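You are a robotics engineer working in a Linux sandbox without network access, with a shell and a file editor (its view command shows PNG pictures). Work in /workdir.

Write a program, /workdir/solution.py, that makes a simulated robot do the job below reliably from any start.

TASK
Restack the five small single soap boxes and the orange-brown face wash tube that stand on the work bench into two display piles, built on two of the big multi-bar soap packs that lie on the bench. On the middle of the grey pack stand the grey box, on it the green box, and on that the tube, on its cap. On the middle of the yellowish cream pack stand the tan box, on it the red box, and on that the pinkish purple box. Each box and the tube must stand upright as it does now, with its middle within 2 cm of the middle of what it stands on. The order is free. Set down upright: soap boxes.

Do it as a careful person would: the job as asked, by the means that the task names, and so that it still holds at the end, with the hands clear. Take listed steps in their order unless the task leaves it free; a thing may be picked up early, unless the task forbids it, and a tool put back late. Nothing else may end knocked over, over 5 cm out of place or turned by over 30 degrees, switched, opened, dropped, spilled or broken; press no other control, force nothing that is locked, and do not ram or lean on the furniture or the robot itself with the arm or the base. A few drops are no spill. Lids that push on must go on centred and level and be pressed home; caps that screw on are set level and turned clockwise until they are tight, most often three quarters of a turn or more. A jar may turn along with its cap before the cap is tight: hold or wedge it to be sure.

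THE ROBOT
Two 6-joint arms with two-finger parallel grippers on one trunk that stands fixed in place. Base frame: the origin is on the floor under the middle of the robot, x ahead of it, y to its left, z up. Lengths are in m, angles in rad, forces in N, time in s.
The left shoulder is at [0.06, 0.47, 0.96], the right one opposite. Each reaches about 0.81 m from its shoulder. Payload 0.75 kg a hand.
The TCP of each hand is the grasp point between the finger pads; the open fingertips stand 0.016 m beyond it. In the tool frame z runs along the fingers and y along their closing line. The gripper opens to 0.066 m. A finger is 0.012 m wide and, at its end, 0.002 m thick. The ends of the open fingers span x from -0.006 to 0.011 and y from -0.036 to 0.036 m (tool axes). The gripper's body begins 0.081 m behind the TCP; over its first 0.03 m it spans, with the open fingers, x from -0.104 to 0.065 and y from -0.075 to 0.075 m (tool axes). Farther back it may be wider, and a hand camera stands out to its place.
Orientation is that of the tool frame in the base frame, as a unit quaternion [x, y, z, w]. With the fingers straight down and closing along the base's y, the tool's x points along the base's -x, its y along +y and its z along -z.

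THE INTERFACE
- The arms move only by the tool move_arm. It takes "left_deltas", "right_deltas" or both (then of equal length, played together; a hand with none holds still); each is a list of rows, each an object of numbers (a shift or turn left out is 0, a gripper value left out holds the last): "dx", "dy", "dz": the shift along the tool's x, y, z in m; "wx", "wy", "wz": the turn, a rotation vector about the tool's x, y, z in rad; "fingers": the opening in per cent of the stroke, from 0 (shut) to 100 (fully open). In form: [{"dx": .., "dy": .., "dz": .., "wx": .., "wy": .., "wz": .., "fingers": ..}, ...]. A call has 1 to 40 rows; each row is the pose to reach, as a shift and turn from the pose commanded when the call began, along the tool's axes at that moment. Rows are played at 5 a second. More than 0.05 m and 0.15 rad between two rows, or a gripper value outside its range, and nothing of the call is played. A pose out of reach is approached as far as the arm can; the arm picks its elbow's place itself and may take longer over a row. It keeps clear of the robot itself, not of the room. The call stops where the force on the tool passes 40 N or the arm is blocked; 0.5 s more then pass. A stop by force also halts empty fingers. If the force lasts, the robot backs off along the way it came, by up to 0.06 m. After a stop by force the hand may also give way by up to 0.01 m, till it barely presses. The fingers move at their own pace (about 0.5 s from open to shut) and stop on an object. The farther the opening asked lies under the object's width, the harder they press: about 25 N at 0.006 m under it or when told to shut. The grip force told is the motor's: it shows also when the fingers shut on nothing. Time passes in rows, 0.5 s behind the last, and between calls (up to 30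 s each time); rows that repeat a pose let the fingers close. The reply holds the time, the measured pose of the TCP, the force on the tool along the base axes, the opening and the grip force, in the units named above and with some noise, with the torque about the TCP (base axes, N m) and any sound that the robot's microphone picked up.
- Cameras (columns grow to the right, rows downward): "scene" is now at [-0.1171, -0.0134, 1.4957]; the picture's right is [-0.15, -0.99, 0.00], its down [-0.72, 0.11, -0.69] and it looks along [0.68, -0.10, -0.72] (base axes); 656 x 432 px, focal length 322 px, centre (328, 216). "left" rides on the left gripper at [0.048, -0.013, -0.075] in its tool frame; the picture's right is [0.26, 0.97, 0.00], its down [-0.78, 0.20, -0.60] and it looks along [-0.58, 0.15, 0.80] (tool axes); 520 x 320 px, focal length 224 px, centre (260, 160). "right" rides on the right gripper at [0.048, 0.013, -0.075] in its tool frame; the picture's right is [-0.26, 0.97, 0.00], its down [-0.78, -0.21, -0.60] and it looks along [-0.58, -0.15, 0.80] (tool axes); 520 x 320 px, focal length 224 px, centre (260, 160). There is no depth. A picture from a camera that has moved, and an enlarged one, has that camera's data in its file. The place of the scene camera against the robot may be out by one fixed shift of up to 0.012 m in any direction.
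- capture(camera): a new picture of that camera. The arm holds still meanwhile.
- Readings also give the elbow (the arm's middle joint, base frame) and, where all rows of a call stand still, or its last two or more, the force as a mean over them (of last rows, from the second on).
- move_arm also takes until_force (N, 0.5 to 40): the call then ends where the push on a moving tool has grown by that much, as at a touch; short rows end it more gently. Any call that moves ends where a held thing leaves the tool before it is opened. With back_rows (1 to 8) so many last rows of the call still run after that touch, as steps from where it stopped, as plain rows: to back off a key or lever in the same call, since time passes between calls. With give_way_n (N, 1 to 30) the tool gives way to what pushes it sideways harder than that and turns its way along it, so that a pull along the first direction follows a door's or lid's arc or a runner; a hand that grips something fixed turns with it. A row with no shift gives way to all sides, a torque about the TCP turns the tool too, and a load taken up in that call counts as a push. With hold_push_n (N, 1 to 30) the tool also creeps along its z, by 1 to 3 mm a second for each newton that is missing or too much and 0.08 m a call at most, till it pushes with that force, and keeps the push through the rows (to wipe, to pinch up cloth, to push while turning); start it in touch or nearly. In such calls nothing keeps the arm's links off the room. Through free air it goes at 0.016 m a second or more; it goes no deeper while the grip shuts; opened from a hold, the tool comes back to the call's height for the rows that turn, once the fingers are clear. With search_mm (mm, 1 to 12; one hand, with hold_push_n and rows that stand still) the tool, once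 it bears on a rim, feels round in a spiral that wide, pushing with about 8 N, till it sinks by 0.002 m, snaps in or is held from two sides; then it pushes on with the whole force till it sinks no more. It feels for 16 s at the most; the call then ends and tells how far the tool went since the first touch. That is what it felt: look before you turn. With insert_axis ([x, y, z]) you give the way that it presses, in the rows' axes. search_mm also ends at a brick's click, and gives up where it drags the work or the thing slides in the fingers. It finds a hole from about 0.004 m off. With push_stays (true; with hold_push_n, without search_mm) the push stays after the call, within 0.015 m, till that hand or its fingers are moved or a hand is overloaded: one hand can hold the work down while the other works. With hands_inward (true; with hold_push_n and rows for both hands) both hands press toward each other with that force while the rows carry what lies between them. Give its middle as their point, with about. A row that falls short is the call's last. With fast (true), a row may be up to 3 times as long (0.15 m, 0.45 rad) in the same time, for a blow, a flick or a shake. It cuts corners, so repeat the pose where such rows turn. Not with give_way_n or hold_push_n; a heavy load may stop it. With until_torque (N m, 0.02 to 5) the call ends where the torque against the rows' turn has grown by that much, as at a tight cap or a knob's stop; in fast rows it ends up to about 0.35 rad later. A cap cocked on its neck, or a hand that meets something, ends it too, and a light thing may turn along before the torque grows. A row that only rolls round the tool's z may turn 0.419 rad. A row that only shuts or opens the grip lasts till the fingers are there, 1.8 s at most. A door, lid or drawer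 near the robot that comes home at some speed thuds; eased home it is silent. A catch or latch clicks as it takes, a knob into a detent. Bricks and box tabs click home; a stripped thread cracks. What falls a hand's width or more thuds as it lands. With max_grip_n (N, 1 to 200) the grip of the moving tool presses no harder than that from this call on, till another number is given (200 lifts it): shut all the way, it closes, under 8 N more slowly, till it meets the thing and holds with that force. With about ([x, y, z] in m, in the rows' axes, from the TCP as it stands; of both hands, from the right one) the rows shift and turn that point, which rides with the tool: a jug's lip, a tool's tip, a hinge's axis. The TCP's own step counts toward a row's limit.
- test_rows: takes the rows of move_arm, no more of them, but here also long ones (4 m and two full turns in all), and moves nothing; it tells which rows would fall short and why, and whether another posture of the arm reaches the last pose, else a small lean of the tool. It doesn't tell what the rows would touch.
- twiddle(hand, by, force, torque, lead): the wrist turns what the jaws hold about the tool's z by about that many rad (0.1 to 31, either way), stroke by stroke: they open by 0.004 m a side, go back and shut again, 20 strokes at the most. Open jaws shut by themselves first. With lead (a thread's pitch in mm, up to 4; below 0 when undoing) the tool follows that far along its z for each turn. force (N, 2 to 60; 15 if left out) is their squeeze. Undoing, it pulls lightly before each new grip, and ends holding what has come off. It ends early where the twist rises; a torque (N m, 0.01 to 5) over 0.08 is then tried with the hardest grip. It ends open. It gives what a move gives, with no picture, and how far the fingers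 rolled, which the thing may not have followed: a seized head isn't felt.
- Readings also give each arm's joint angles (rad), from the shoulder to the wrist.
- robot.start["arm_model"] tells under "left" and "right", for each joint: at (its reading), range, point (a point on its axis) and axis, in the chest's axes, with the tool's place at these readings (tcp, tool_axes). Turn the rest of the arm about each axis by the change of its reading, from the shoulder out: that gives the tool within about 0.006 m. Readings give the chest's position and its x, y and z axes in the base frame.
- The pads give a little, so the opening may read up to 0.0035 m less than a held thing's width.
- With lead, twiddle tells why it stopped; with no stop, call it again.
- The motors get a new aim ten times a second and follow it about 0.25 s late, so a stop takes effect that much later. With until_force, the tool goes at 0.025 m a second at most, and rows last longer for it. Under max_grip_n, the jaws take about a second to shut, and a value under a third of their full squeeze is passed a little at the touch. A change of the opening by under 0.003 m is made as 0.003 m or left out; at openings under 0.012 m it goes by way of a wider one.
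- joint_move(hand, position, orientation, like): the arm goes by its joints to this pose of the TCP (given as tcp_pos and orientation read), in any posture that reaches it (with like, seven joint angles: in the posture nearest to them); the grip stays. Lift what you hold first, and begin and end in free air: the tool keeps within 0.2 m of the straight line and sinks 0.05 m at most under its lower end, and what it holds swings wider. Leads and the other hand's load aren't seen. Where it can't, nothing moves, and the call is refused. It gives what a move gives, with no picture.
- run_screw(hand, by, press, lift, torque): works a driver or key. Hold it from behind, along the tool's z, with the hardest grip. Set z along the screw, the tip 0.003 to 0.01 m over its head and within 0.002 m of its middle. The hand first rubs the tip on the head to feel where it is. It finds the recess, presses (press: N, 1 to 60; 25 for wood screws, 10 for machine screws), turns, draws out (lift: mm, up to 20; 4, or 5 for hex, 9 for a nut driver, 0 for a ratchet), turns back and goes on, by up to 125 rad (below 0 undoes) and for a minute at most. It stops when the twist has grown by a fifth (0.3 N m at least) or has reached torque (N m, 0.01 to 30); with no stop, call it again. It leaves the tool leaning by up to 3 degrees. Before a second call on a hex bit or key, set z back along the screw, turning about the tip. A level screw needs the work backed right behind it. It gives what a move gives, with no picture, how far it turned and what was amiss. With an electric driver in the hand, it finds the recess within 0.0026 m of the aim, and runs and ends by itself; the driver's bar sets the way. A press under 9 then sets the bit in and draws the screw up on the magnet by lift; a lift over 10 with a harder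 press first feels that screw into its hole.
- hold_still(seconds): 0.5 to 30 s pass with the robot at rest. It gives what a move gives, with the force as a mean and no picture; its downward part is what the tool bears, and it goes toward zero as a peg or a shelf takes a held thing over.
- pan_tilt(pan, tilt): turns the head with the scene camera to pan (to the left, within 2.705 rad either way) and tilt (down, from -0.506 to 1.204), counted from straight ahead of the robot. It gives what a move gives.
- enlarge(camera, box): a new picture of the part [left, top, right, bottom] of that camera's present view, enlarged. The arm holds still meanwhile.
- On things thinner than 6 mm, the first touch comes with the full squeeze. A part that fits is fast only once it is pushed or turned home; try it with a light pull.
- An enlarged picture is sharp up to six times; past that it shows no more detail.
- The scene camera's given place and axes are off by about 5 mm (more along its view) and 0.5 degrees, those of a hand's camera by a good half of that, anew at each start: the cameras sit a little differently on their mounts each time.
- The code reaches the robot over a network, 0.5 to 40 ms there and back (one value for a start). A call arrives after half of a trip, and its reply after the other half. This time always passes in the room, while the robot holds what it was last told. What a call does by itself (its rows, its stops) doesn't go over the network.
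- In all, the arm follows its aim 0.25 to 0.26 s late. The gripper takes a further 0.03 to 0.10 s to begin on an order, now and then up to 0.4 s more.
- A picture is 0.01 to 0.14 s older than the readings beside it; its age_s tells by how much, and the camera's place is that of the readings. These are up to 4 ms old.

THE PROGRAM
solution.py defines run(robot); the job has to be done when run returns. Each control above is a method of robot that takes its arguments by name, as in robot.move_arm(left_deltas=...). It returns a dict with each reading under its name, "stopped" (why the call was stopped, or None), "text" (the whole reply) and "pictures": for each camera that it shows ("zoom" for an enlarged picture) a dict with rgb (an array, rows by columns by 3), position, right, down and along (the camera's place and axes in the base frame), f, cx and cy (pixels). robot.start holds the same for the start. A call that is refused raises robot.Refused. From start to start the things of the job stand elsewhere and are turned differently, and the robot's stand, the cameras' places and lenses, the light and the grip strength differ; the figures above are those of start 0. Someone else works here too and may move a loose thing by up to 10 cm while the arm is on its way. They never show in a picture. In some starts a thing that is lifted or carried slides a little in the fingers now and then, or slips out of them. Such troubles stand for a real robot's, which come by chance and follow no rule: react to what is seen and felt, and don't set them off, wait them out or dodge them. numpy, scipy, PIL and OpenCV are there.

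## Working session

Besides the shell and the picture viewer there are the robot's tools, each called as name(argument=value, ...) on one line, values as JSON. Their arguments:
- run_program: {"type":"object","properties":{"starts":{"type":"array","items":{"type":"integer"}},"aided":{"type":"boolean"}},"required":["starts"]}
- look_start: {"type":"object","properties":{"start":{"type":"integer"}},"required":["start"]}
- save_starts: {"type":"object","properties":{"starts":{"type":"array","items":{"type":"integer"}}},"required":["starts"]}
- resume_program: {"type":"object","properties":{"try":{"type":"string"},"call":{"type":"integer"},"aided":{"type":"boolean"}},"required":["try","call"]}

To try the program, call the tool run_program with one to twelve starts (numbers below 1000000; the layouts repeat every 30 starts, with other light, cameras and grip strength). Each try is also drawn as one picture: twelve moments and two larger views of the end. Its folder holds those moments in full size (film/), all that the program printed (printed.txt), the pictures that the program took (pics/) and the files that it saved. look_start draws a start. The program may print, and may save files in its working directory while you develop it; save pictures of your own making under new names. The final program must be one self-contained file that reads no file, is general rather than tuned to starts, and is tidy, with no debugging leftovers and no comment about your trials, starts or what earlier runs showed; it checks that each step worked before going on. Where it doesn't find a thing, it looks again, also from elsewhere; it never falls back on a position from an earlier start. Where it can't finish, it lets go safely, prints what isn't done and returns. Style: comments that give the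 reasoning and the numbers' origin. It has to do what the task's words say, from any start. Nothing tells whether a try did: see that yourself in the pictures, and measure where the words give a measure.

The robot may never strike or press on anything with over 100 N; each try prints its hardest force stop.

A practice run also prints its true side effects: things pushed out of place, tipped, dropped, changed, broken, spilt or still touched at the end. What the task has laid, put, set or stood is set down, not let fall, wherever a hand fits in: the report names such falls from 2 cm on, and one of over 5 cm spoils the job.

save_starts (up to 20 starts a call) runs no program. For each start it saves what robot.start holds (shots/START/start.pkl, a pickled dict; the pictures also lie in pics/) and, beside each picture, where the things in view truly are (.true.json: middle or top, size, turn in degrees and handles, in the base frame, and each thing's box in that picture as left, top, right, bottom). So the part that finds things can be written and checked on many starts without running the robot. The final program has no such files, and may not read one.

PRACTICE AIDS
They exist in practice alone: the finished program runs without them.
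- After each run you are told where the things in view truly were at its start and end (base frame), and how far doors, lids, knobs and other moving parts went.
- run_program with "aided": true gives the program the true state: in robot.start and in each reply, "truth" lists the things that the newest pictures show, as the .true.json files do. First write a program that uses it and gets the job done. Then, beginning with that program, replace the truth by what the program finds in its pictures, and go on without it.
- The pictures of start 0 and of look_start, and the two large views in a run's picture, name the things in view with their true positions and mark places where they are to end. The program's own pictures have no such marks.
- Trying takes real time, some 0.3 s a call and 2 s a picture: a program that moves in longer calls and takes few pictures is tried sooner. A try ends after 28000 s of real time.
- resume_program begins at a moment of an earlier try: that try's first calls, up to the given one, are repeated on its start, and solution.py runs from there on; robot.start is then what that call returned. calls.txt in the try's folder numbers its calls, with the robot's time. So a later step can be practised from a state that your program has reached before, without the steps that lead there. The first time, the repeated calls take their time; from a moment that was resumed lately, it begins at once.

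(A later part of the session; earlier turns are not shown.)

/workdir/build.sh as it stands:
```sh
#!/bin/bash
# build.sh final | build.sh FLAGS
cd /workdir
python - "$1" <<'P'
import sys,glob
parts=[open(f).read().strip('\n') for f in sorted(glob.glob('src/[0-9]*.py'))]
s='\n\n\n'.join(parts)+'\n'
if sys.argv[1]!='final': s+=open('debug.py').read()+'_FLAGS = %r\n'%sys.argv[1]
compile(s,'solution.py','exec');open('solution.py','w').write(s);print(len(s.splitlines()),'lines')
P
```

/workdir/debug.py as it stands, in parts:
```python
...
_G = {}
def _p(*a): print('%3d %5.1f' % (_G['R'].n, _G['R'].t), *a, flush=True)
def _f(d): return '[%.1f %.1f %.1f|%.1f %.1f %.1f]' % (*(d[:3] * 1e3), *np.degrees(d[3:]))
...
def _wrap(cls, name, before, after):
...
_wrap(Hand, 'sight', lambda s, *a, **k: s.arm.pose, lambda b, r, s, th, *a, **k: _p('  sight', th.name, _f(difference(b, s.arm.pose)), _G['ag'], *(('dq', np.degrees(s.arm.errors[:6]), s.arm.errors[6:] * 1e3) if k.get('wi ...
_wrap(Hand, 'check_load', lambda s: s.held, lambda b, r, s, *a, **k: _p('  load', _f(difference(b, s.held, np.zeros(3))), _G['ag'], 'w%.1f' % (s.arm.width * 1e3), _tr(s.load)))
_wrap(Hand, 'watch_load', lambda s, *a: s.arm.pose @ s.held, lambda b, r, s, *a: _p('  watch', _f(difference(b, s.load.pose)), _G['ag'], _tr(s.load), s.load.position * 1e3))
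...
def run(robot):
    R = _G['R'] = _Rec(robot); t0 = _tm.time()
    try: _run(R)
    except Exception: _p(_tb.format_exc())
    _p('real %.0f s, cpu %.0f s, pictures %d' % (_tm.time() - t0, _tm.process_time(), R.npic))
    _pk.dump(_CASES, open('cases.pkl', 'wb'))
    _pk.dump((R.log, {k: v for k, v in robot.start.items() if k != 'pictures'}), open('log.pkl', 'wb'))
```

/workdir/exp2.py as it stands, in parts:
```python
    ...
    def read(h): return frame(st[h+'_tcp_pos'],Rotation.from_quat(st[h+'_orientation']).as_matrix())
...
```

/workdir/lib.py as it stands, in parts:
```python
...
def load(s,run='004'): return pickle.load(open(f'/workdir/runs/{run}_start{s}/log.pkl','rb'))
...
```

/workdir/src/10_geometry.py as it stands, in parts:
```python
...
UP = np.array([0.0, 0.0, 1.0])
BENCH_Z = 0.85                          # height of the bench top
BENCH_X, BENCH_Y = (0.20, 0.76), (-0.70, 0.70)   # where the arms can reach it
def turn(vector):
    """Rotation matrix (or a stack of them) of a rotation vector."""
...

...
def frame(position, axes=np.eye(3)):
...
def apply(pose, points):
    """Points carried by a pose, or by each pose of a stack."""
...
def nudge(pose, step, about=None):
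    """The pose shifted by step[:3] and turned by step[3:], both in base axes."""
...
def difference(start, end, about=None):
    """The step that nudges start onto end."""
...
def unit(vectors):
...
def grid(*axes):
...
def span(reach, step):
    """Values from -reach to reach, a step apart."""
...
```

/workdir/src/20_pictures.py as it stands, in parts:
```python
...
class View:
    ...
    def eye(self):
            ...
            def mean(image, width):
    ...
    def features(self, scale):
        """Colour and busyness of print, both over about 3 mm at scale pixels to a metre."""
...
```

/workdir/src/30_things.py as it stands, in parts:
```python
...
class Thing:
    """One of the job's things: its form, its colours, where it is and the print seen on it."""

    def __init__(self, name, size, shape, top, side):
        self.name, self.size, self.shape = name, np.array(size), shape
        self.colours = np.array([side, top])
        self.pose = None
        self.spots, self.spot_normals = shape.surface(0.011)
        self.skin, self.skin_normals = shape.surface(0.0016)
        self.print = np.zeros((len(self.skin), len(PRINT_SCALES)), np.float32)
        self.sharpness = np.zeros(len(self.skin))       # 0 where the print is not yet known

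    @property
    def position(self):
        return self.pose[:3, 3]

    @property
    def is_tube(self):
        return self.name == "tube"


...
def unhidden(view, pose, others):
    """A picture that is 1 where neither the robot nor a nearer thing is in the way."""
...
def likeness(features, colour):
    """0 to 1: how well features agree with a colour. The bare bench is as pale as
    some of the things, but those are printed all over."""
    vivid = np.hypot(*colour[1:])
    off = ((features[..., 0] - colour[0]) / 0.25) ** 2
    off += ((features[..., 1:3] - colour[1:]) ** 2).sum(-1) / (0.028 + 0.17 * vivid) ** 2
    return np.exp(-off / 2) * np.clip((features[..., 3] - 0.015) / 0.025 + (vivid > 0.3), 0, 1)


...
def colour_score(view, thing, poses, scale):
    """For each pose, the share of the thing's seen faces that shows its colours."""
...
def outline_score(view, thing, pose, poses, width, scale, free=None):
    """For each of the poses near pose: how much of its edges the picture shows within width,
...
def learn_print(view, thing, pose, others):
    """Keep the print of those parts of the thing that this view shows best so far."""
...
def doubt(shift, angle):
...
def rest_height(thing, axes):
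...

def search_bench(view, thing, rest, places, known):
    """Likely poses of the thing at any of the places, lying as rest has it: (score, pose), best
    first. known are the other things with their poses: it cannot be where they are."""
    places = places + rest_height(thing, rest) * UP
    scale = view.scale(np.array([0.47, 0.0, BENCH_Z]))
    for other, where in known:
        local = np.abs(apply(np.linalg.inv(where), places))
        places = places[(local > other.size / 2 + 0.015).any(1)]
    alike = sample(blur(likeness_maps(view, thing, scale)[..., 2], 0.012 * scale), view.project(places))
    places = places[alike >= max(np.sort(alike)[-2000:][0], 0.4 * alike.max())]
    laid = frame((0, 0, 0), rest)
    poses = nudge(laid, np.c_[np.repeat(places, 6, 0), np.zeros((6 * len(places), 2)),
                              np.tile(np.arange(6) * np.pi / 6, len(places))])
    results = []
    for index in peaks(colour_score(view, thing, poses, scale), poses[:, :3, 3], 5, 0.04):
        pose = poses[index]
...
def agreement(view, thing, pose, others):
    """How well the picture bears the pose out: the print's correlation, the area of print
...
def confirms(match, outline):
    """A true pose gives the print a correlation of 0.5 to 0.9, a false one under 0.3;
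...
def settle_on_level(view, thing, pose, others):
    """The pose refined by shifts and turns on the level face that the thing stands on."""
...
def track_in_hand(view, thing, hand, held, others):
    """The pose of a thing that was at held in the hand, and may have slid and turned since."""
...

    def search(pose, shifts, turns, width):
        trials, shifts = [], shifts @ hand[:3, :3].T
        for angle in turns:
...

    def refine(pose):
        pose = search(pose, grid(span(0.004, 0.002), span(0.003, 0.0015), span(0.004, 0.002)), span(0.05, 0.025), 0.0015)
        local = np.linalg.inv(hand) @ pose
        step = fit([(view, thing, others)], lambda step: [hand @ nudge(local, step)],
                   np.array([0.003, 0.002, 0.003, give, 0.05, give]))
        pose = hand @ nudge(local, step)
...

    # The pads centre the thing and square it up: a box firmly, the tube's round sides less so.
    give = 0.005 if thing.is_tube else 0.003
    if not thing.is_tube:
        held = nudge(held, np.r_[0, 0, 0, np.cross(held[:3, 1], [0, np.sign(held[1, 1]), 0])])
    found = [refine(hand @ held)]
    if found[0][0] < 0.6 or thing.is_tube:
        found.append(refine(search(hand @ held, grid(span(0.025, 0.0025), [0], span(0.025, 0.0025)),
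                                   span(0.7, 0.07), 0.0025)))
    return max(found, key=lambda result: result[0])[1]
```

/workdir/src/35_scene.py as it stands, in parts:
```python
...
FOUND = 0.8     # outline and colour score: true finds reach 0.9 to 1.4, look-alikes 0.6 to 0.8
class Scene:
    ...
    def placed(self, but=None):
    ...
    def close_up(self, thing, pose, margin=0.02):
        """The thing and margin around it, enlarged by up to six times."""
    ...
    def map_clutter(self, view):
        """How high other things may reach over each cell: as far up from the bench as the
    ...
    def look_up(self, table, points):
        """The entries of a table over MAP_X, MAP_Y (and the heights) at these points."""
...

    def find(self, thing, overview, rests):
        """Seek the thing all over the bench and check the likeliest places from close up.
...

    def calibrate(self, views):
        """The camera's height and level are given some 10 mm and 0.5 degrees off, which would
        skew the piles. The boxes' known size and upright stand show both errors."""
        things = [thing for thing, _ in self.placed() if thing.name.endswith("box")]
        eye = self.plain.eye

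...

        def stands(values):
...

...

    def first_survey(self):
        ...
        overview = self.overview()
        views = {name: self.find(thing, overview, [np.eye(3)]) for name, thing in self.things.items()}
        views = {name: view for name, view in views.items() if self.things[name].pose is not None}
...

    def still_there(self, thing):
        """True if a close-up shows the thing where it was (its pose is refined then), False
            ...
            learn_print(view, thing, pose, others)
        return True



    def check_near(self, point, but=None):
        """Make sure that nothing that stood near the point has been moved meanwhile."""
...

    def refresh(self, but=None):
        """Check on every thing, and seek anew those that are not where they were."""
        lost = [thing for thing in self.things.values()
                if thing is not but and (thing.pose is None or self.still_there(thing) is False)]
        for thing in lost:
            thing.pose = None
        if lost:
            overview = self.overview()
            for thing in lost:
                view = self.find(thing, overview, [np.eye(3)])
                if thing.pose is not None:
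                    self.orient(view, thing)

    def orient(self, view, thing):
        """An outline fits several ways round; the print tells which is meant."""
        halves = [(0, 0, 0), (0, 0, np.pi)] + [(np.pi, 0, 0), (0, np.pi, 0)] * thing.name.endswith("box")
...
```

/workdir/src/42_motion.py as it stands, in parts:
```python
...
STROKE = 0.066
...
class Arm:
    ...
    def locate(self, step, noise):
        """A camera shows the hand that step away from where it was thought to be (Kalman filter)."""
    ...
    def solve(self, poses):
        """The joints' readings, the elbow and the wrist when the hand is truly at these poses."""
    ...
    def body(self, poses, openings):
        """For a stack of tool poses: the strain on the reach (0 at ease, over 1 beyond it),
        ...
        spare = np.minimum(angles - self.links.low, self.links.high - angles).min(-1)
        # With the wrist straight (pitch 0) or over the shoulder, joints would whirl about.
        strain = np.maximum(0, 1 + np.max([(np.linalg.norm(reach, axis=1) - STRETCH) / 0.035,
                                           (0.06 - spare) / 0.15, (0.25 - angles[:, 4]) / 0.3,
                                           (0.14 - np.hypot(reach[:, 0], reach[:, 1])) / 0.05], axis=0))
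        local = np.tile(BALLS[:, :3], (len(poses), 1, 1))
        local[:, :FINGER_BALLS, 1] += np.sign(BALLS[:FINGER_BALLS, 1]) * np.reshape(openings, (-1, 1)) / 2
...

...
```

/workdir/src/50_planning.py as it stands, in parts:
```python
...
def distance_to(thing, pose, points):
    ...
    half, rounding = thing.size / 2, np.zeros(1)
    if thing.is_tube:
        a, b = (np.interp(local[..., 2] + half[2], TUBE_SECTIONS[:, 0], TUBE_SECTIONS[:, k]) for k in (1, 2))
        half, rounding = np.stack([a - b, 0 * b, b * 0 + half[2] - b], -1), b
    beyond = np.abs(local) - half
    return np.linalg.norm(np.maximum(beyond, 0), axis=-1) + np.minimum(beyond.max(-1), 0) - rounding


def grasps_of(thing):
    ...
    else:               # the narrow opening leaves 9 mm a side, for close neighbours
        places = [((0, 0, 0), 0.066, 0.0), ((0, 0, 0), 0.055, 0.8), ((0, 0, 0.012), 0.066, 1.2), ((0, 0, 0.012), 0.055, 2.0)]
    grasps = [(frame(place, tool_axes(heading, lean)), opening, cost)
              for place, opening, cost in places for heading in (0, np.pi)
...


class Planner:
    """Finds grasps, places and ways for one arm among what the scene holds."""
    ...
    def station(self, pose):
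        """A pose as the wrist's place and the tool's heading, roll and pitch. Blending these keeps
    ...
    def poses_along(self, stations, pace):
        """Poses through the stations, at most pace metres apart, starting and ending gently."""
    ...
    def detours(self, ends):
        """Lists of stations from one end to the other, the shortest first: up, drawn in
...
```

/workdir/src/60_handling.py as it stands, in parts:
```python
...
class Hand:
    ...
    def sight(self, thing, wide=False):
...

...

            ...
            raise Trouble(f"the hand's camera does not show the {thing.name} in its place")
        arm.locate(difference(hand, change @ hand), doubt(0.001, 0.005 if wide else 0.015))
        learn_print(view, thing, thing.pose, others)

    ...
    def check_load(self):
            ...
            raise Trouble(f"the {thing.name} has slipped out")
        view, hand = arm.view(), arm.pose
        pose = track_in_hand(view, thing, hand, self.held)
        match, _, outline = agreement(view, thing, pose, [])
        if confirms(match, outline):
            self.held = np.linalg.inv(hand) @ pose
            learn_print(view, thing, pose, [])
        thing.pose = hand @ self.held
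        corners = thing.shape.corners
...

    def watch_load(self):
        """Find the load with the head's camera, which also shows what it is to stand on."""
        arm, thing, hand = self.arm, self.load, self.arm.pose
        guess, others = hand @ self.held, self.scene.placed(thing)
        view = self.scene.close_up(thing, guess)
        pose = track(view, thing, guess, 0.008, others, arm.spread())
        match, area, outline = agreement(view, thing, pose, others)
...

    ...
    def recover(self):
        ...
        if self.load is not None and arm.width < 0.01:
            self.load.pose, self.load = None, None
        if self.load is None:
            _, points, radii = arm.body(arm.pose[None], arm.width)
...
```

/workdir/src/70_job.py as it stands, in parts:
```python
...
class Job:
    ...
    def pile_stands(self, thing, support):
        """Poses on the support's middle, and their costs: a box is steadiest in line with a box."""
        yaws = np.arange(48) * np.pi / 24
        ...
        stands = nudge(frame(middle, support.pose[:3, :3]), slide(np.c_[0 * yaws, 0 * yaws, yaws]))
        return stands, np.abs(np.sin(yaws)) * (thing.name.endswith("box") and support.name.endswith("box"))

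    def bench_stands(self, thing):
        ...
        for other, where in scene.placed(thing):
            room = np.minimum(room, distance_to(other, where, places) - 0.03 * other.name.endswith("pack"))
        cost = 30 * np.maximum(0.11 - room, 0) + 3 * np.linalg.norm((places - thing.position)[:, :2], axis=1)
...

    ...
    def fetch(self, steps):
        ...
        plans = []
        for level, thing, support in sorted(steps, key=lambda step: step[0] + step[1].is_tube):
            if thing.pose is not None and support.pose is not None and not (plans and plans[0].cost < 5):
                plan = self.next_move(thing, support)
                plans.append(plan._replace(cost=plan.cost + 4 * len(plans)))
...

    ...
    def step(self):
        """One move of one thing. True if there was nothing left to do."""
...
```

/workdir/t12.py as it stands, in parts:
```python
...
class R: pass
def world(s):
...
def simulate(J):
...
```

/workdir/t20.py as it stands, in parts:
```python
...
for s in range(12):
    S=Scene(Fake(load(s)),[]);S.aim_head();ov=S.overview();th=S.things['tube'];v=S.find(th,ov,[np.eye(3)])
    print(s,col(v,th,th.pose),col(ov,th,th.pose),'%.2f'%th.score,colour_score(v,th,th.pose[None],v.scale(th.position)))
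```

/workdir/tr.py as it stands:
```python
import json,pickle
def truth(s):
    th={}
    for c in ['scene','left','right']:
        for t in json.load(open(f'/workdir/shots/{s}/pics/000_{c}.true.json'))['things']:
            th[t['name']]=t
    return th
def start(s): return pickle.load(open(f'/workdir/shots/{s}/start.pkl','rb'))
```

```bash
cd /workdir; export OMP_NUM_THREADS=1 OPENBLAS_NUM_THREADS=1; python - <<'E'
def sub(p,a,b):
    s=open(p).read(); assert s.count(a)==1,(p,a,s.count(a)); open(p,'w').write(s.replace(a,b))
p='src/30_things.py'
sub(p,'''    off += ((features[..., 1:3] - colour[1:]) ** 2).sum(-1) / (0.028 + 0.17 * vivid) ** 2
''','''    # Light thrown back by the bench washes vivid colours out more or less, but leaves their hue.
    along, tolerance = unit(colour[1:]), 0.028 + 0.17 * vivid
    change = features[..., 1:3] - colour[1:]
    off += (change @ along / (tolerance + 0.25 * vivid ** 2)) ** 2 + (change @ [along[1], -along[0]] / tolerance) ** 2
''')
sub(p,'''    scale = view.scale(np.array([0.47, 0.0, BENCH_Z]))
    for other, where in known:
        local = np.abs(apply(np.linalg.inv(where), places))
        places = places[(local > other.size / 2 + 0.015).any(1)]
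''','''    scale = view.scale(places.mean(0))
    for other, where in known:
        local = np.abs(apply(np.linalg.inv(where), places))
        places = places[(local > other.size / 2 + 0.015).any(1)]
    if not len(places):
        return []
''')
sub(p,'def search_bench(','def search(')
sub(p,'''    def search(pose, shifts, turns, width):''','''    def scan(pose, shifts, turns, width):''')
sub(p,'''        pose = search(pose, grid(span(0.004, 0.002), span(0.003, 0.0015), span(0.004, 0.002)), span(0.05, 0.025), 0.0015)
''','''        pose = scan(pose, grid(span(0.004, 0.002), span(sway, 0.0015), span(0.004, 0.002)), span(0.05, 0.025), 0.0015)
''')
sub(p,'np.array([0.003, 0.002, 0.003, give, 0.05, give]))','np.array([0.003, sway, 0.003, 0.003, 0.05, 0.003]))')
sub(p,'''    # The pads centre the thing and square it up: a box firmly, the tube's round sides less so.
    give = 0.005 if thing.is_tube else 0.003
    if not thing.is_tube:
        held = nudge(held, np.r_[0, 0, 0, np.cross(held[:3, 1], [0, np.sign(held[1, 1]), 0])])
''','''    # The pads centre the thing and square it up. Only from close by can a camera tell better.
    across = held[:3, np.abs(held[1, :3]).argmax()]
    held = nudge(held, np.r_[0, -held[1, 3], 0, np.cross(across, [0, np.sign(across[1]), 0])])
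    sway = 0.003 if np.linalg.norm(view.eye - hand[:3, 3]) < 0.2 else 0.0002
''')
sub(p,'''refine(search(hand @ held, grid(span(0.025, 0.0025), [0], span(0.025, 0.0025)),
                                   span''','''refine(scan(hand @ held, grid(span(0.025, 0.0025), [0], span(0.025, 0.0025)),
                                 span''')

p='src/35_scene.py'
s=open(p).read()
a=s.index('    def find(self');b=s.index('    def calibrate')
s=s[:a]+'''    def bench_places(self):
        places = grid(np.arange(*BENCH_X, 0.007), np.arange(*BENCH_Y, 0.007), [BENCH_Z])
        return places[self.look_up(self.on_bench, places) > 0]

    def haunts(self, thing, overview, last):
        """Pictures, ways to rest and places in which to seek a thing that was last seen at last:
        on the things near there and on the bench, upright first and then knocked over."""
        levels = [(overview, self.bench_places())]
        for other, where in self.placed(thing):
            if not (other.is_tube or thing.is_pack) and (last is None or np.linalg.norm((where[:3, 3] - last)[:2]) < 0.2):
                top = where[:3, 3] + rest_height(other, -where[:3, :3]) * UP
                view = self.close_up(thing, frame(top + thing.size[2] / 2 * UP), 0.05)
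                levels.append((view, top + grid(span(0.05, 0.005), span(0.05, 0.005), [0])))
        return [(view, rest, places) for rest in thing.rests for view, places in levels]

    def find(self, thing, haunts):
        """Seek the thing and check the likeliest places from close up. Sets its pose, or None;
        returns the close-up."""
        known, found = self.placed(thing), [(FOUND, None, None)]
        for view, rest, places in haunts:
            results = search(view, thing, rest, places, known)
            for score, pose in results[:2]:
                if score > max(results[0][0] - 0.15, FOUND / 2):
                    view = self.close_up(thing, pose)
                    pose = settle_on_level(view, thing, pose, known)
                    scale, free = view.scale(pose[:3, 3]), unhidden(view, pose, known)
                    score = (outline_score(view, thing, pose, pose[None], 0.001, scale, free)[0]
                             + 0.5 * colour_score(view, thing, pose[None], scale)[0])
                    found.append((score, pose, view))
            if max(result[0] for result in found) > 1.05:       # beyond doubt
                break
        thing.score, thing.pose, view = max(found, key=lambda result: result[0])
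        return view

'''+s[b:]
open(p,'w').write(s)
sub(p,'''views = {name: self.find(thing, overview, [np.eye(3)]) for name, thing in self.things.items()}''','''haunts = [(overview, np.eye(3), self.bench_places())]
        views = {name: self.find(thing, haunts) for name, thing in self.things.items()}''')
sub(p,'''        return True



    def check_near''','''        return True

    def check_near''')
s=open(p).read()
a=s.index('    def refresh(self');b=s.index('    def orient')
s=s[:a]+'''    def refresh(self, but=None):
        """Check on every thing, and seek anew those that are not where they were, from below up."""
        lost = [thing for thing in self.things.values()
                if thing is not but and (thing.pose is None or self.still_there(thing) is False)]
        for thing in lost:
            thing.lose()
        if lost:
            overview = self.overview()
            for thing in sorted(lost, key=lambda thing: 0 if thing.last is None else thing.last[2]):
                view = self.find(thing, self.haunts(thing, overview, thing.last))
                if thing.pose is not None:
                    self.orient(view, thing)
            self.map_clutter(overview)

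'''+s[b:]
s=s.replace('thing.name.endswith("box")','thing.is_box')
open(p,'w').write(s)

p='src/30_things.py'
sub(p,'''        self.pose = None
        self.spots''','''        self.is_box, self.is_pack, self.is_tube = (name.endswith(kind) for kind in ("box", "pack", "tube"))
        # Its axes as it stands upright, and as it may lie: the tube leans on its crimp then.
        self.rests = [turn(np.array(vector) * np.pi / 2) for vector in
                      [(0, 0, 0)] + [(1, 0, 0), (0, 1, 0)] * self.is_box + [(1.1, 0, 0)] * self.is_tube]
        self.pose = self.last = None
        self.spots''')
sub(p,'''    @property
    def is_tube(self):
        return self.name == "tube"
''','''    def lose(self):
        """It is no longer known where it is, only where it was last."""
        if self.pose is not None:
            self.pose, self.last = None, self.position
''')

p='src/50_planning.py'
sub(p,'''        places = [((0, 0, 0), 0.066, 0.0), ((0, 0, 0), 0.055, 0.8), ((0, 0, 0.012), 0.066, 1.2), ((0, 0, 0.012), 0.055, 2.0)]
''','''        places = [((x, 0, z), opening, 100 * z + 110 * abs(x) + 70 * (STROKE - opening))
                  for x in (0, -0.018, 0.018) for z in (0, 0.012) for opening in (STROKE, 0.055)]
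''')
p='src/60_handling.py'
sub(p,'''        arm.locate(difference(hand, change @ hand), doubt(0.001, 0.005 if wide else 0.015))
''','''        # From close by, the tube's smooth side tells little of how far off and how tilted it is.
        noise = doubt(0.001, 0.005) if wide else doubt(0.001, 0.015) * (6 if thing.is_tube else 1)
        arm.locate(difference(hand, change @ hand), noise)
''')
sub(p,'''        view, hand = arm.view(), arm.pose
        pose = track_in_hand(view, thing, hand, self.held)
        match, _, outline = agreement(view, thing, pose, [])
        if confirms(match, outline):
            self.held = np.linalg.inv(hand) @ pose
            learn_print(view, thing, pose, [])
''','''        hand = arm.pose
        if thing.is_tube:       # the hand's camera has it edge on, and would not see it swing
            view, others = self.scene.close_up(thing, hand @ before, 0.03), self.scene.placed(thing)
        else:
            view, others = arm.view(), []
        pose = track_in_hand(view, thing, hand, before, others)
        match, _, outline = agreement(view, thing, pose, others)
        if confirms(match, outline):
            self.held = np.linalg.inv(hand) @ pose
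            learn_print(view, thing, pose, others)
''')
sub(p,'''        arm, thing, hand = self.arm, self.load, self.arm.pose
        guess''','''        arm, thing, hand = self.arm, self.load, self.arm.pose
        if thing.is_tube:       # check_load has just done so
            return
        guess''')
sub(p,'thing.name.endswith("box")','thing.is_box')
sub(p,"            self.load.pose, self.load = None, None\n","            self.load.lose()\n            self.load = None\n")
p='src/70_job.py'
s=open(p).read()
s=s.replace('thing.name.endswith("box") and support.name.endswith("box")','thing.is_box and support.is_box').replace('other.name.endswith("pack")','other.is_pack')
open(p,'w').write(s)
sub(p,'''        return stands, np.abs(np.sin(yaws)) * (thing.is_box and support.is_box)
''','''        if thing.is_tube:
            return stands, 4 * (stands[:, :3, 0] @ unit(middle - self.scene.plain.eye)) ** 2
        return stands, np.abs(np.sin(yaws)) * support.is_box
''')
sub(p,'''"""Poses on the support's middle, and their costs: a box is steadiest in line with a box."""''','''"""Poses on the support's middle, and their costs: a box is steadiest in line with a box,
        and the tube's tilt is best seen with its broad side to the head."""''')
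sub(p,'''            if thing.pose is not None and support.pose is not None and not (plans and plans[0].cost < 5):
''','''            enough = plans and plans[0].cost < (np.inf if thing.is_tube else 5)
            if thing.pose is not None and support.pose is not None and not enough:
''')
sub(p,"key=lambda step: step[0] + step[1].is_tube)","key=lambda step: (step[1].is_tube, step[0]))")
E
cat t10.py; sed -i 's/v=S.find(th,ov,\[np.eye(3)\])/v=S.find(th,[(ov,np.eye(3),S.bench_places())])/' t20.py; (python t12.py $(seq 0 14) > a.txt &  python t12.py $(seq 15 29) > b.txt; wait); cat a.txt b.txt
```

```text
# survey against stored pictures: zooms are cut from the stored close-ups
from lib import *
import time,sys
CAM=pickle.load(open('cam2.pkl','rb'));np.set_printoptions(suppress=True,linewidth=200,precision=1)
class Fake:
    def __init__(s,L): s.L=L
    def pan_tilt(s,**k):pass
    def hold_still(s,**k):pass
    def capture(s,**k):return s.L[2][1]
    def enlarge(s,camera,box):
        c=s.L[2][1]['pictures']['scene'];k=656/(box[2]-box[0]);o=dict(c,f=c['f']*k,cx=(c['cx']-box[0])*k,cy=(c['cy']-box[1])*k)
        out=np.zeros((432,656,3),np.uint8)
        for p in [c]+[r['pictures']['zoom'] for t,r,_ in s.L if t=='tile' or (t.startswith('obj') and k>3)]:
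            a=o['f']/p['f'];M=np.array([[a,0,o['cx']-.5-a*(p['cx']-.5)],[0,a,o['cy']-.5-a*(p['cy']-.5)]])
            cv2.warpAffine(p['rgb'],M,(656,432),out,cv2.INTER_CUBIC,cv2.BORDER_TRANSPARENT)
        return {'pictures':{'zoom':dict(o,rgb=out)}}
if __name__=='__main__':
  ims=[];SC={}
  for s in range(12):
    L=load(s);TR={t['name']:t for t in L[2][1]['truth']};S=Scene(Fake(L),[]);t0=time.time();S.aim_head();S.first_survey()
    C=CAM[s]@np.linalg.inv(S.plain.pose)
    E=np.array([(C@t.pose-tframe(TR[TRUE[n]]))[:3,3]*1e3 if t.pose is not None else [999]*3 for n,t in S.things.items()])
    print(s,'score',np.round([t.score for t in S.things.values()],2).tolist(),'err z',E[:,2].mean().round(1),'tilt %.2f'%np.degrees(tilt(C)),'max',np.abs(E-E.mean(0)).max().round(1),np.round(S.walls,2).tolist(),'%.0fs'%(time.time()-t0))
    h=(S.clutter<0).sum(2);im=np.dstack([np.clip(h*12,0,255),S.on_bench*60,S.bare*80]).astype(np.uint8)[::-1,::-1];ims.append(im.copy())
  mont(ims,'pics/a.png',4,2.5)
 0 tan  r> 22  1.3|red  r> 29  0.7|purp r> 37  0.6|grey l> 22  6.8|gree l> 37  0.9|tube l> 75  1.1 5s
 1 grey l> 15  1.4|tan  r> 15  1.3|gree l> 29  1.0|red  r> 15  2.6|purp r> 29  0.7|tube l> 75  1.1 5s
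 2 tan  r> 37  1.4|grey l> 15  8.4|gree l> 15  0.5|red  r_ 15  5.6|red  r> 37  0.6|purp r> 37  2.2|tube l_ 15 12.7|tube l> 74  1.1 22s
 3 grey l> 45  1.5|tan  l> 59  4.9|gree l> 52  0.9|red  r> 59  3.8|purp r> 59  7.3|tube l> 74  1.1 6s
 4 grey l> 52  3.2|tan  r> 22  1.4|gree l> 52  1.0|red  r> 22  4.5|purp r> 37  0.6|tube l> 67  2.5BC 5s
 5 grey r> 29  1.4|tan  r> 15  1.2|gree r> 52  2.7|red  r> 22  0.5|purp r> 45  0.5|tube l> 75  1.2 8s
 6 grey l> 15  1.9|tan  l> 52  4.5|gree l> 22  1.3|red  r> 45  0.8|purp r> 52  0.6|tube l> 75  1.0 5s
 7 grey r> 45  4.7|tan  r> 22  1.3|gree l> 45  0.9|red  r> 37  0.6|purp r> 29  0.6|tube l> 75  1.1 7s
 8 grey l> 45  2.4|tan  r> 37  1.8|gree l> 45  3.2|red  r> 45  0.8|purp r> 52  0.9|tube l> 75  2.0 4s
 9 grey l> 22  1.4|tan  r> 22  1.3|gree l> 52  1.2|red  r> 37  0.4|purp r> 29  0.8|tube l> 29  5.8 6s
10 grey l> 15  1.3|tan  r> 29  2.3|gree l> 22  0.4|red  r> 52  0.8|purp r> 45  1.2|tube l> 75  1.1 8s
11 grey l> 15  1.3|tan  r> 45  2.1|gree l> 22  1.3|red  r> 52  1.0|purp r> 52  2.3|tube l> 74  1.1 5s
12 grey l> 15  1.5|tan  r> 29  1.4|gree l> 22  0.6|red  r> 29  0.5|purp r> 37  0.6|tube l> 75  1.0 5s
13 grey l> 15  1.3|tan  l> 59  2.4|gree l> 22  0.6|red  r> 59  3.1|purp r> 52  3.2|tube l> 75  1.0 4s
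14 grey l> 22  1.7|gree l> 45  0.5|red  r_ 15  2.8|tan  r> 22  9.5|red  r> 29  0.5|purp r> 29  0.4|tube l> 67  1.8 17s
15 grey l> 37  1.6|tan  r> 15  1.4|gree l> 45  0.8|red  r> 29  0.5|purp r> 22  0.4|tube l> 75  1.0 7s
16 grey l> 29  5.0|tan  r> 22  1.3|gree l> 45  0.5|red  r> 37  0.4|purp r> 29  0.6|tube l> 75  1.1 5s
17 tan  r> 37  1.4|red  r> 37  0.8|purp r> 52  0.9|grey l> 59 11.2|gree l> 59  6.7|tube l> 82  3.3 13s
18 grey l> 15  1.3|tan  l> 52  2.3|gree l> 22  0.9|red  r> 45  1.6|purp r> 52  0.9|tube l> 75  1.1 6s
19 grey l> 15  1.3|tan  r> 37  1.6|gree l> 22  0.5|red  r> 37  2.5|purp r> 45  1.0|tube l> 75  1.3 8s
20 grey l> 37  2.2|gree l> 52  0.9|tan  r> 22  5.6|red  r> 52  0.8|purp r> 52  1.5|tube l> 75  1.1 5s
21 grey l> 15  1.2|tan  r> 29  4.0|gree l> 45  0.8|red  r> 37  1.5|purp r> 45  1.4|tube l> 74  1.0 5s
22 grey l> 15  1.3|tan  l> 59  2.8|gree l> 22  1.1|red  r> 59  5.1|purp r> 59  6.2|tube l_  7  9.0|tube l> 74  1.0 5s
23 grey l> 15  3.8|tan  r> 15  1.3|gree l> 22  0.4|red  r> 15  7.2|purp r> 29  0.5|tube l> 75  1.1 8s
24 grey l> 45  1.7|tan  r> 15  4.0|gree l> 37  2.8|red  r> 29  0.5|purp r> 29  0.6|tube l> 75  1.1 4s
25 grey l> 15  1.2|tan  l> 45  1.8|gree l> 15  0.3|red  r> 37  1.7|purp r> 52  1.1|tube l> 75  1.0 7s
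26 grey l> 45  1.5|tan  r> 29  1.6|red  r> 22  0.7|purp r> 29  0.4|gree l_  7  9.9|gree l> 52  0.6|tube l> 74  1.1 10s
27 grey l> 29  2.4|tan  r> 37  1.6|gree l> 29  2.7|red  r> 37  0.8|purp r> 45  0.8|tube l> 75  1.1 5s
28 grey l> 15  2.1|tan  l> 52  1.7|gree l> 15  0.3|red  r> 37  3.0|purp r> 52  0.8|tube l> 52  2.4 7s
29 grey l> 29  1.5|tan  r> 29  1.4|gree l> 45  0.8|red  r> 29  0.7|purp r> 37  0.6|tube l> 75  1.1 5s
```

```bash
cd /workdir; export OMP_NUM_THREADS=1 OPENBLAS_NUM_THREADS=1; cat > t21.py <<'E'
from t12 import *
np.set_printoptions(suppress=True,precision=2)
J=world(int(sys.argv[1]));o=Planner.route
def r(self,a,b,load=None,held=None,pace=.035):
    x=o(self,a,b,load,held,pace)
    if x is None:
        print('FAIL',self.station(a),self.station(b),'\n',self.arm.solve(a)[0],self.arm.solve(b)[0],self.arm.links.low,self.arm.links.high)
        for way in self.detours(np.array([self.station(a),self.station(b)]))[:3]:
            poses=np.r_[a[None],self.poses_along(way,.02)];st,p,ra=self.arm.body(poses,STROKE);print(st,self.arm.solve(poses)[0][st.argmax()])
    return x
Planner.route=r
print(simulate(J))
E
python t21.py 4
```

```text
FAIL [0.36 0.42 1.17 0.02 0.   2.54] [0.31 0.42 1.04 0.02 0.   1.96] 
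 [-0.15 -0.13  2.02  0.15  0.66 -0.26] [-0.18 -0.02  2.41  2.71  0.45 -2.83] [-3.05 -1.82  0.03 -3.05 -1.83 -3.05] [3.05 1.22 3.11 3.05 2.2  3.05]
[0.   0.   0.   0.   0.13 0.38 0.63 0.87 1.09 1.26 1.33 1.26 1.08 0.86 0.65 0.5  0.39 0.33] [-0.17 -0.1   2.28  1.48  0.15 -1.59]
[0.   0.   0.   0.   0.15 0.41 0.66 0.89 1.1  1.24 1.27 1.17 1.   0.8  0.62 0.48 0.38 0.33] [-0.17 -0.18  2.26  1.61  0.17 -1.7 ]
[0.   0.   0.   0.   0.15 0.41 0.66 0.89 1.1  1.24 1.27 1.17 1.   0.8  0.62 0.48 0.38 0.33] [-0.17 -0.18  2.26  1.61  0.17 -1.7 ]
FAIL [0.38 0.42 1.05 0.02 0.   1.96] [ 0.47  0.21  1.23 -1.4   0.    1.96] 
 [-0.14  0.14  2.17  2.73  0.37 -2.81] [-0.56  0.48  0.97 -0.99  0.97  1.12] [-3.05 -1.82  0.03 -3.05 -1.83 -3.05] [3.05 1.22 3.11 3.05 2.2  3.05]
[0.6  0.62 0.66 0.73 0.81 0.91 1.01 1.52 1.65 1.27 1.32 1.34 1.33 1.29 1.21 1.12 1.01 0.9  0.77 0.64 0.51 0.37 0.22 0.08 0.   0.   0.   0.   0.   0.   0.   0.   0.   0.   0.  ] [-0.26  0.14  2.02 -3.09  0.19  3.09]
[0.6  0.64 0.72 0.84 0.99 1.17 1.29 1.35 1.3  1.3  1.35 1.39 1.4  1.39 1.35 1.29 1.21 1.12 1.02 0.91 0.79 0.67 0.55 0.42 0.29 0.15 0.01 0.   0.   0.   0.   0.   0.   0.   0.   0.   0.   0.  ] [-0.22 -0.03  1.87  0.33  0.13 -0.34]
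[0.6  0.64 0.72 0.84 0.99 1.17 1.29 1.35 1.3  1.3  1.35 1.39 1.4  1.39 1.35 1.29 1.21 1.12 1.02 0.91 0.79 0.67 0.55 0.42 0.29 0.15 0.01 0.   0.   0.   0.   0.   0.   0.   0.   0.   0.   0.  ] [-0.22 -0.03  1.87  0.33  0.13 -0.34]
['grey l> 52  3.2', 'tan  r> 22  1.4', 'gree l> 52  1.0', 'red  r> 22  4.5', 'purp r> 37  0.6', 'tube l> 67  2.5BC']
```

```bash
cd /workdir; export OMP_NUM_THREADS=1 OPENBLAS_NUM_THREADS=1; cat > ed.py <<'E'
def sub(p,a,b):
    p='/workdir/'+p
    s=open(p).read(); assert s.count(a)==1,(p,a,s.count(a)); open(p,'w').write(s.replace(a,b))
def cut(p,a,b,new):
    p='/workdir/'+p
    s=open(p).read(); i=s.index(a); j=s.index(b,i) if b else len(s); open(p,'w').write(s[:i]+new+s[j:])
E
python - <<'E'
from ed import *
sub('src/42_motion.py','''        # With the wrist straight (pitch 0) or over the shoulder, joints would whirl about.
''','''        # With the wrist straight (pitch 0), rolled over or above the shoulder, joints would whirl about.
''')
sub('src/42_motion.py','''(0.25 - angles[:, 4]) / 0.3,
''','''(0.25 - angles[:, 4]) / 0.3,
                                           (np.abs(angles[:, 3]) - 2.2) / 0.5,
''')
sub('debug.py','''def _p(*a): print('%3d %5.1f' % (_G['R'].n, _G['R'].t), *a, flush=True)''','''_OUT = []
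def _p(*a):
    line = ' '.join(map(str, ('%3d %5.1f' % (_G['R'].n, _G['R'].t),) + a)); _OUT.append(line)
    open('trace.txt', 'w').write('\\n'.join(_OUT) + '\\n')
_print = print
def print(*a):
    _p('SAYS', *a); _print(*a)''')
sub('debug.py',"except Exception: _p(_tb.format_exc())","except Exception: print(_tb.format_exc())")
sub('debug.py',"""_wrap(Hand, 'check_load', lambda s: s.held,""","""_wrap(Hand, 'check_load', lambda s: (_G.update(ag=''), s.held)[1],""")
sub('debug.py',"""    _pk.dump(_CASES""","""    if _G['R'].truth: _p('END', {n: (t['centre'], t['tilt']) for n, t in R.truth.items()})
    _pk.dump(_CASES""")
E
(python t12.py $(seq 0 14) > a.txt &  python t12.py $(seq 15 29) > b.txt; wait); cat a.txt b.txt | grep -o "tube.*"|paste - - -; cat a.txt b.txt | grep -E "[0-9][ABCD]|nothing|LOOP"; ./build.sh x
```

```text
tube l> 60  3.7 6s	tube l> 60  2.4 6s	tube l_ 15 12.7|tube l> 74  1.1 20s
tube l> 67  3.6 7s	tube l_  7  9.1|tube l> 75  1.0 5s	tube l> 75  1.2 7s
tube l> 75  1.0 5s	tube l> 75  1.1 7s	tube l_ 59  8.4|tube l> 75  1.6 4s
tube l> 29  5.8 6s	tube l> 75  1.1 6s	tube l> 67  2.1 5s
tube l> 75  1.0 5s	tube l> 75  1.0 4s	tube l> 67  1.8 16s
tube l> 59  2.4 7s	tube l> 75  1.1 5s	tube l_ 52  9.8|tube l> 82  3.1 13s
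tube l> 59  2.7 5s	tube l> 75  1.3 7s	tube l> 75  1.1 6s
tube l> 45  5.5 6s	tube l_  7  9.0|tube l> 74  1.0 4s	tube l> 75  1.1 8s
tube l> 75  1.1 5s	tube l> 75  1.0 7s	tube l> 59  3.2 10s
tube l> 75  1.1 3s	tube l> 52  2.4 6s	tube l> 75  1.1 5s
1659 lines
```

```bash
cd /workdir; export OMP_NUM_THREADS=1 OPENBLAS_NUM_THREADS=1; python - <<'E'
from ed import *
sub('src/42_motion.py','(np.abs(angles[:, 3]) - 2.2) / 0.5','(np.abs(angles[:, 3]) - 2.5) / 0.4')
E
(python t12.py $(seq 0 14) > a.txt &  python t12.py $(seq 15 29) > b.txt; wait); cat a.txt b.txt | grep -o "tube.*"|paste - - -; cat a.txt b.txt | grep -E "[0-9][ABCD]|nothing|LOOP"; ./build.sh x
```

```text
tube l> 67  3.3 5s	tube l> 67  2.1 6s	tube l_ 15 12.7|tube l> 74  1.1 22s
tube l> 74  2.0 7s	tube l_  7  9.1|tube l> 75  1.0 6s	tube l> 75  1.2 8s
tube l> 75  1.0 5s	tube l> 75  1.1 6s	tube l> 67  6.2 4s
tube l> 29  5.8 8s	tube l> 75  1.1 8s	tube l> 74  1.1 6s
tube l> 75  1.0 6s	tube l> 75  1.0 5s	tube l> 67  1.8 19s
tube l> 75  1.1 8s	tube l> 75  1.1 6s	tube l> 74  5.1 15s
tube l> 67  2.2 6s	tube l> 75  1.3 7s	tube l> 75  1.1 5s
tube l> 67  3.6 5s	tube l_  7  9.0|tube l> 74  1.0 5s	tube l> 75  1.1 9s
tube l> 75  1.1 5s	tube l> 75  1.0 8s	tube l> 74  2.1 12s
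tube l> 75  1.1 5s	tube l> 52  2.4 9s	tube l> 75  1.1 6s
1659 lines
```

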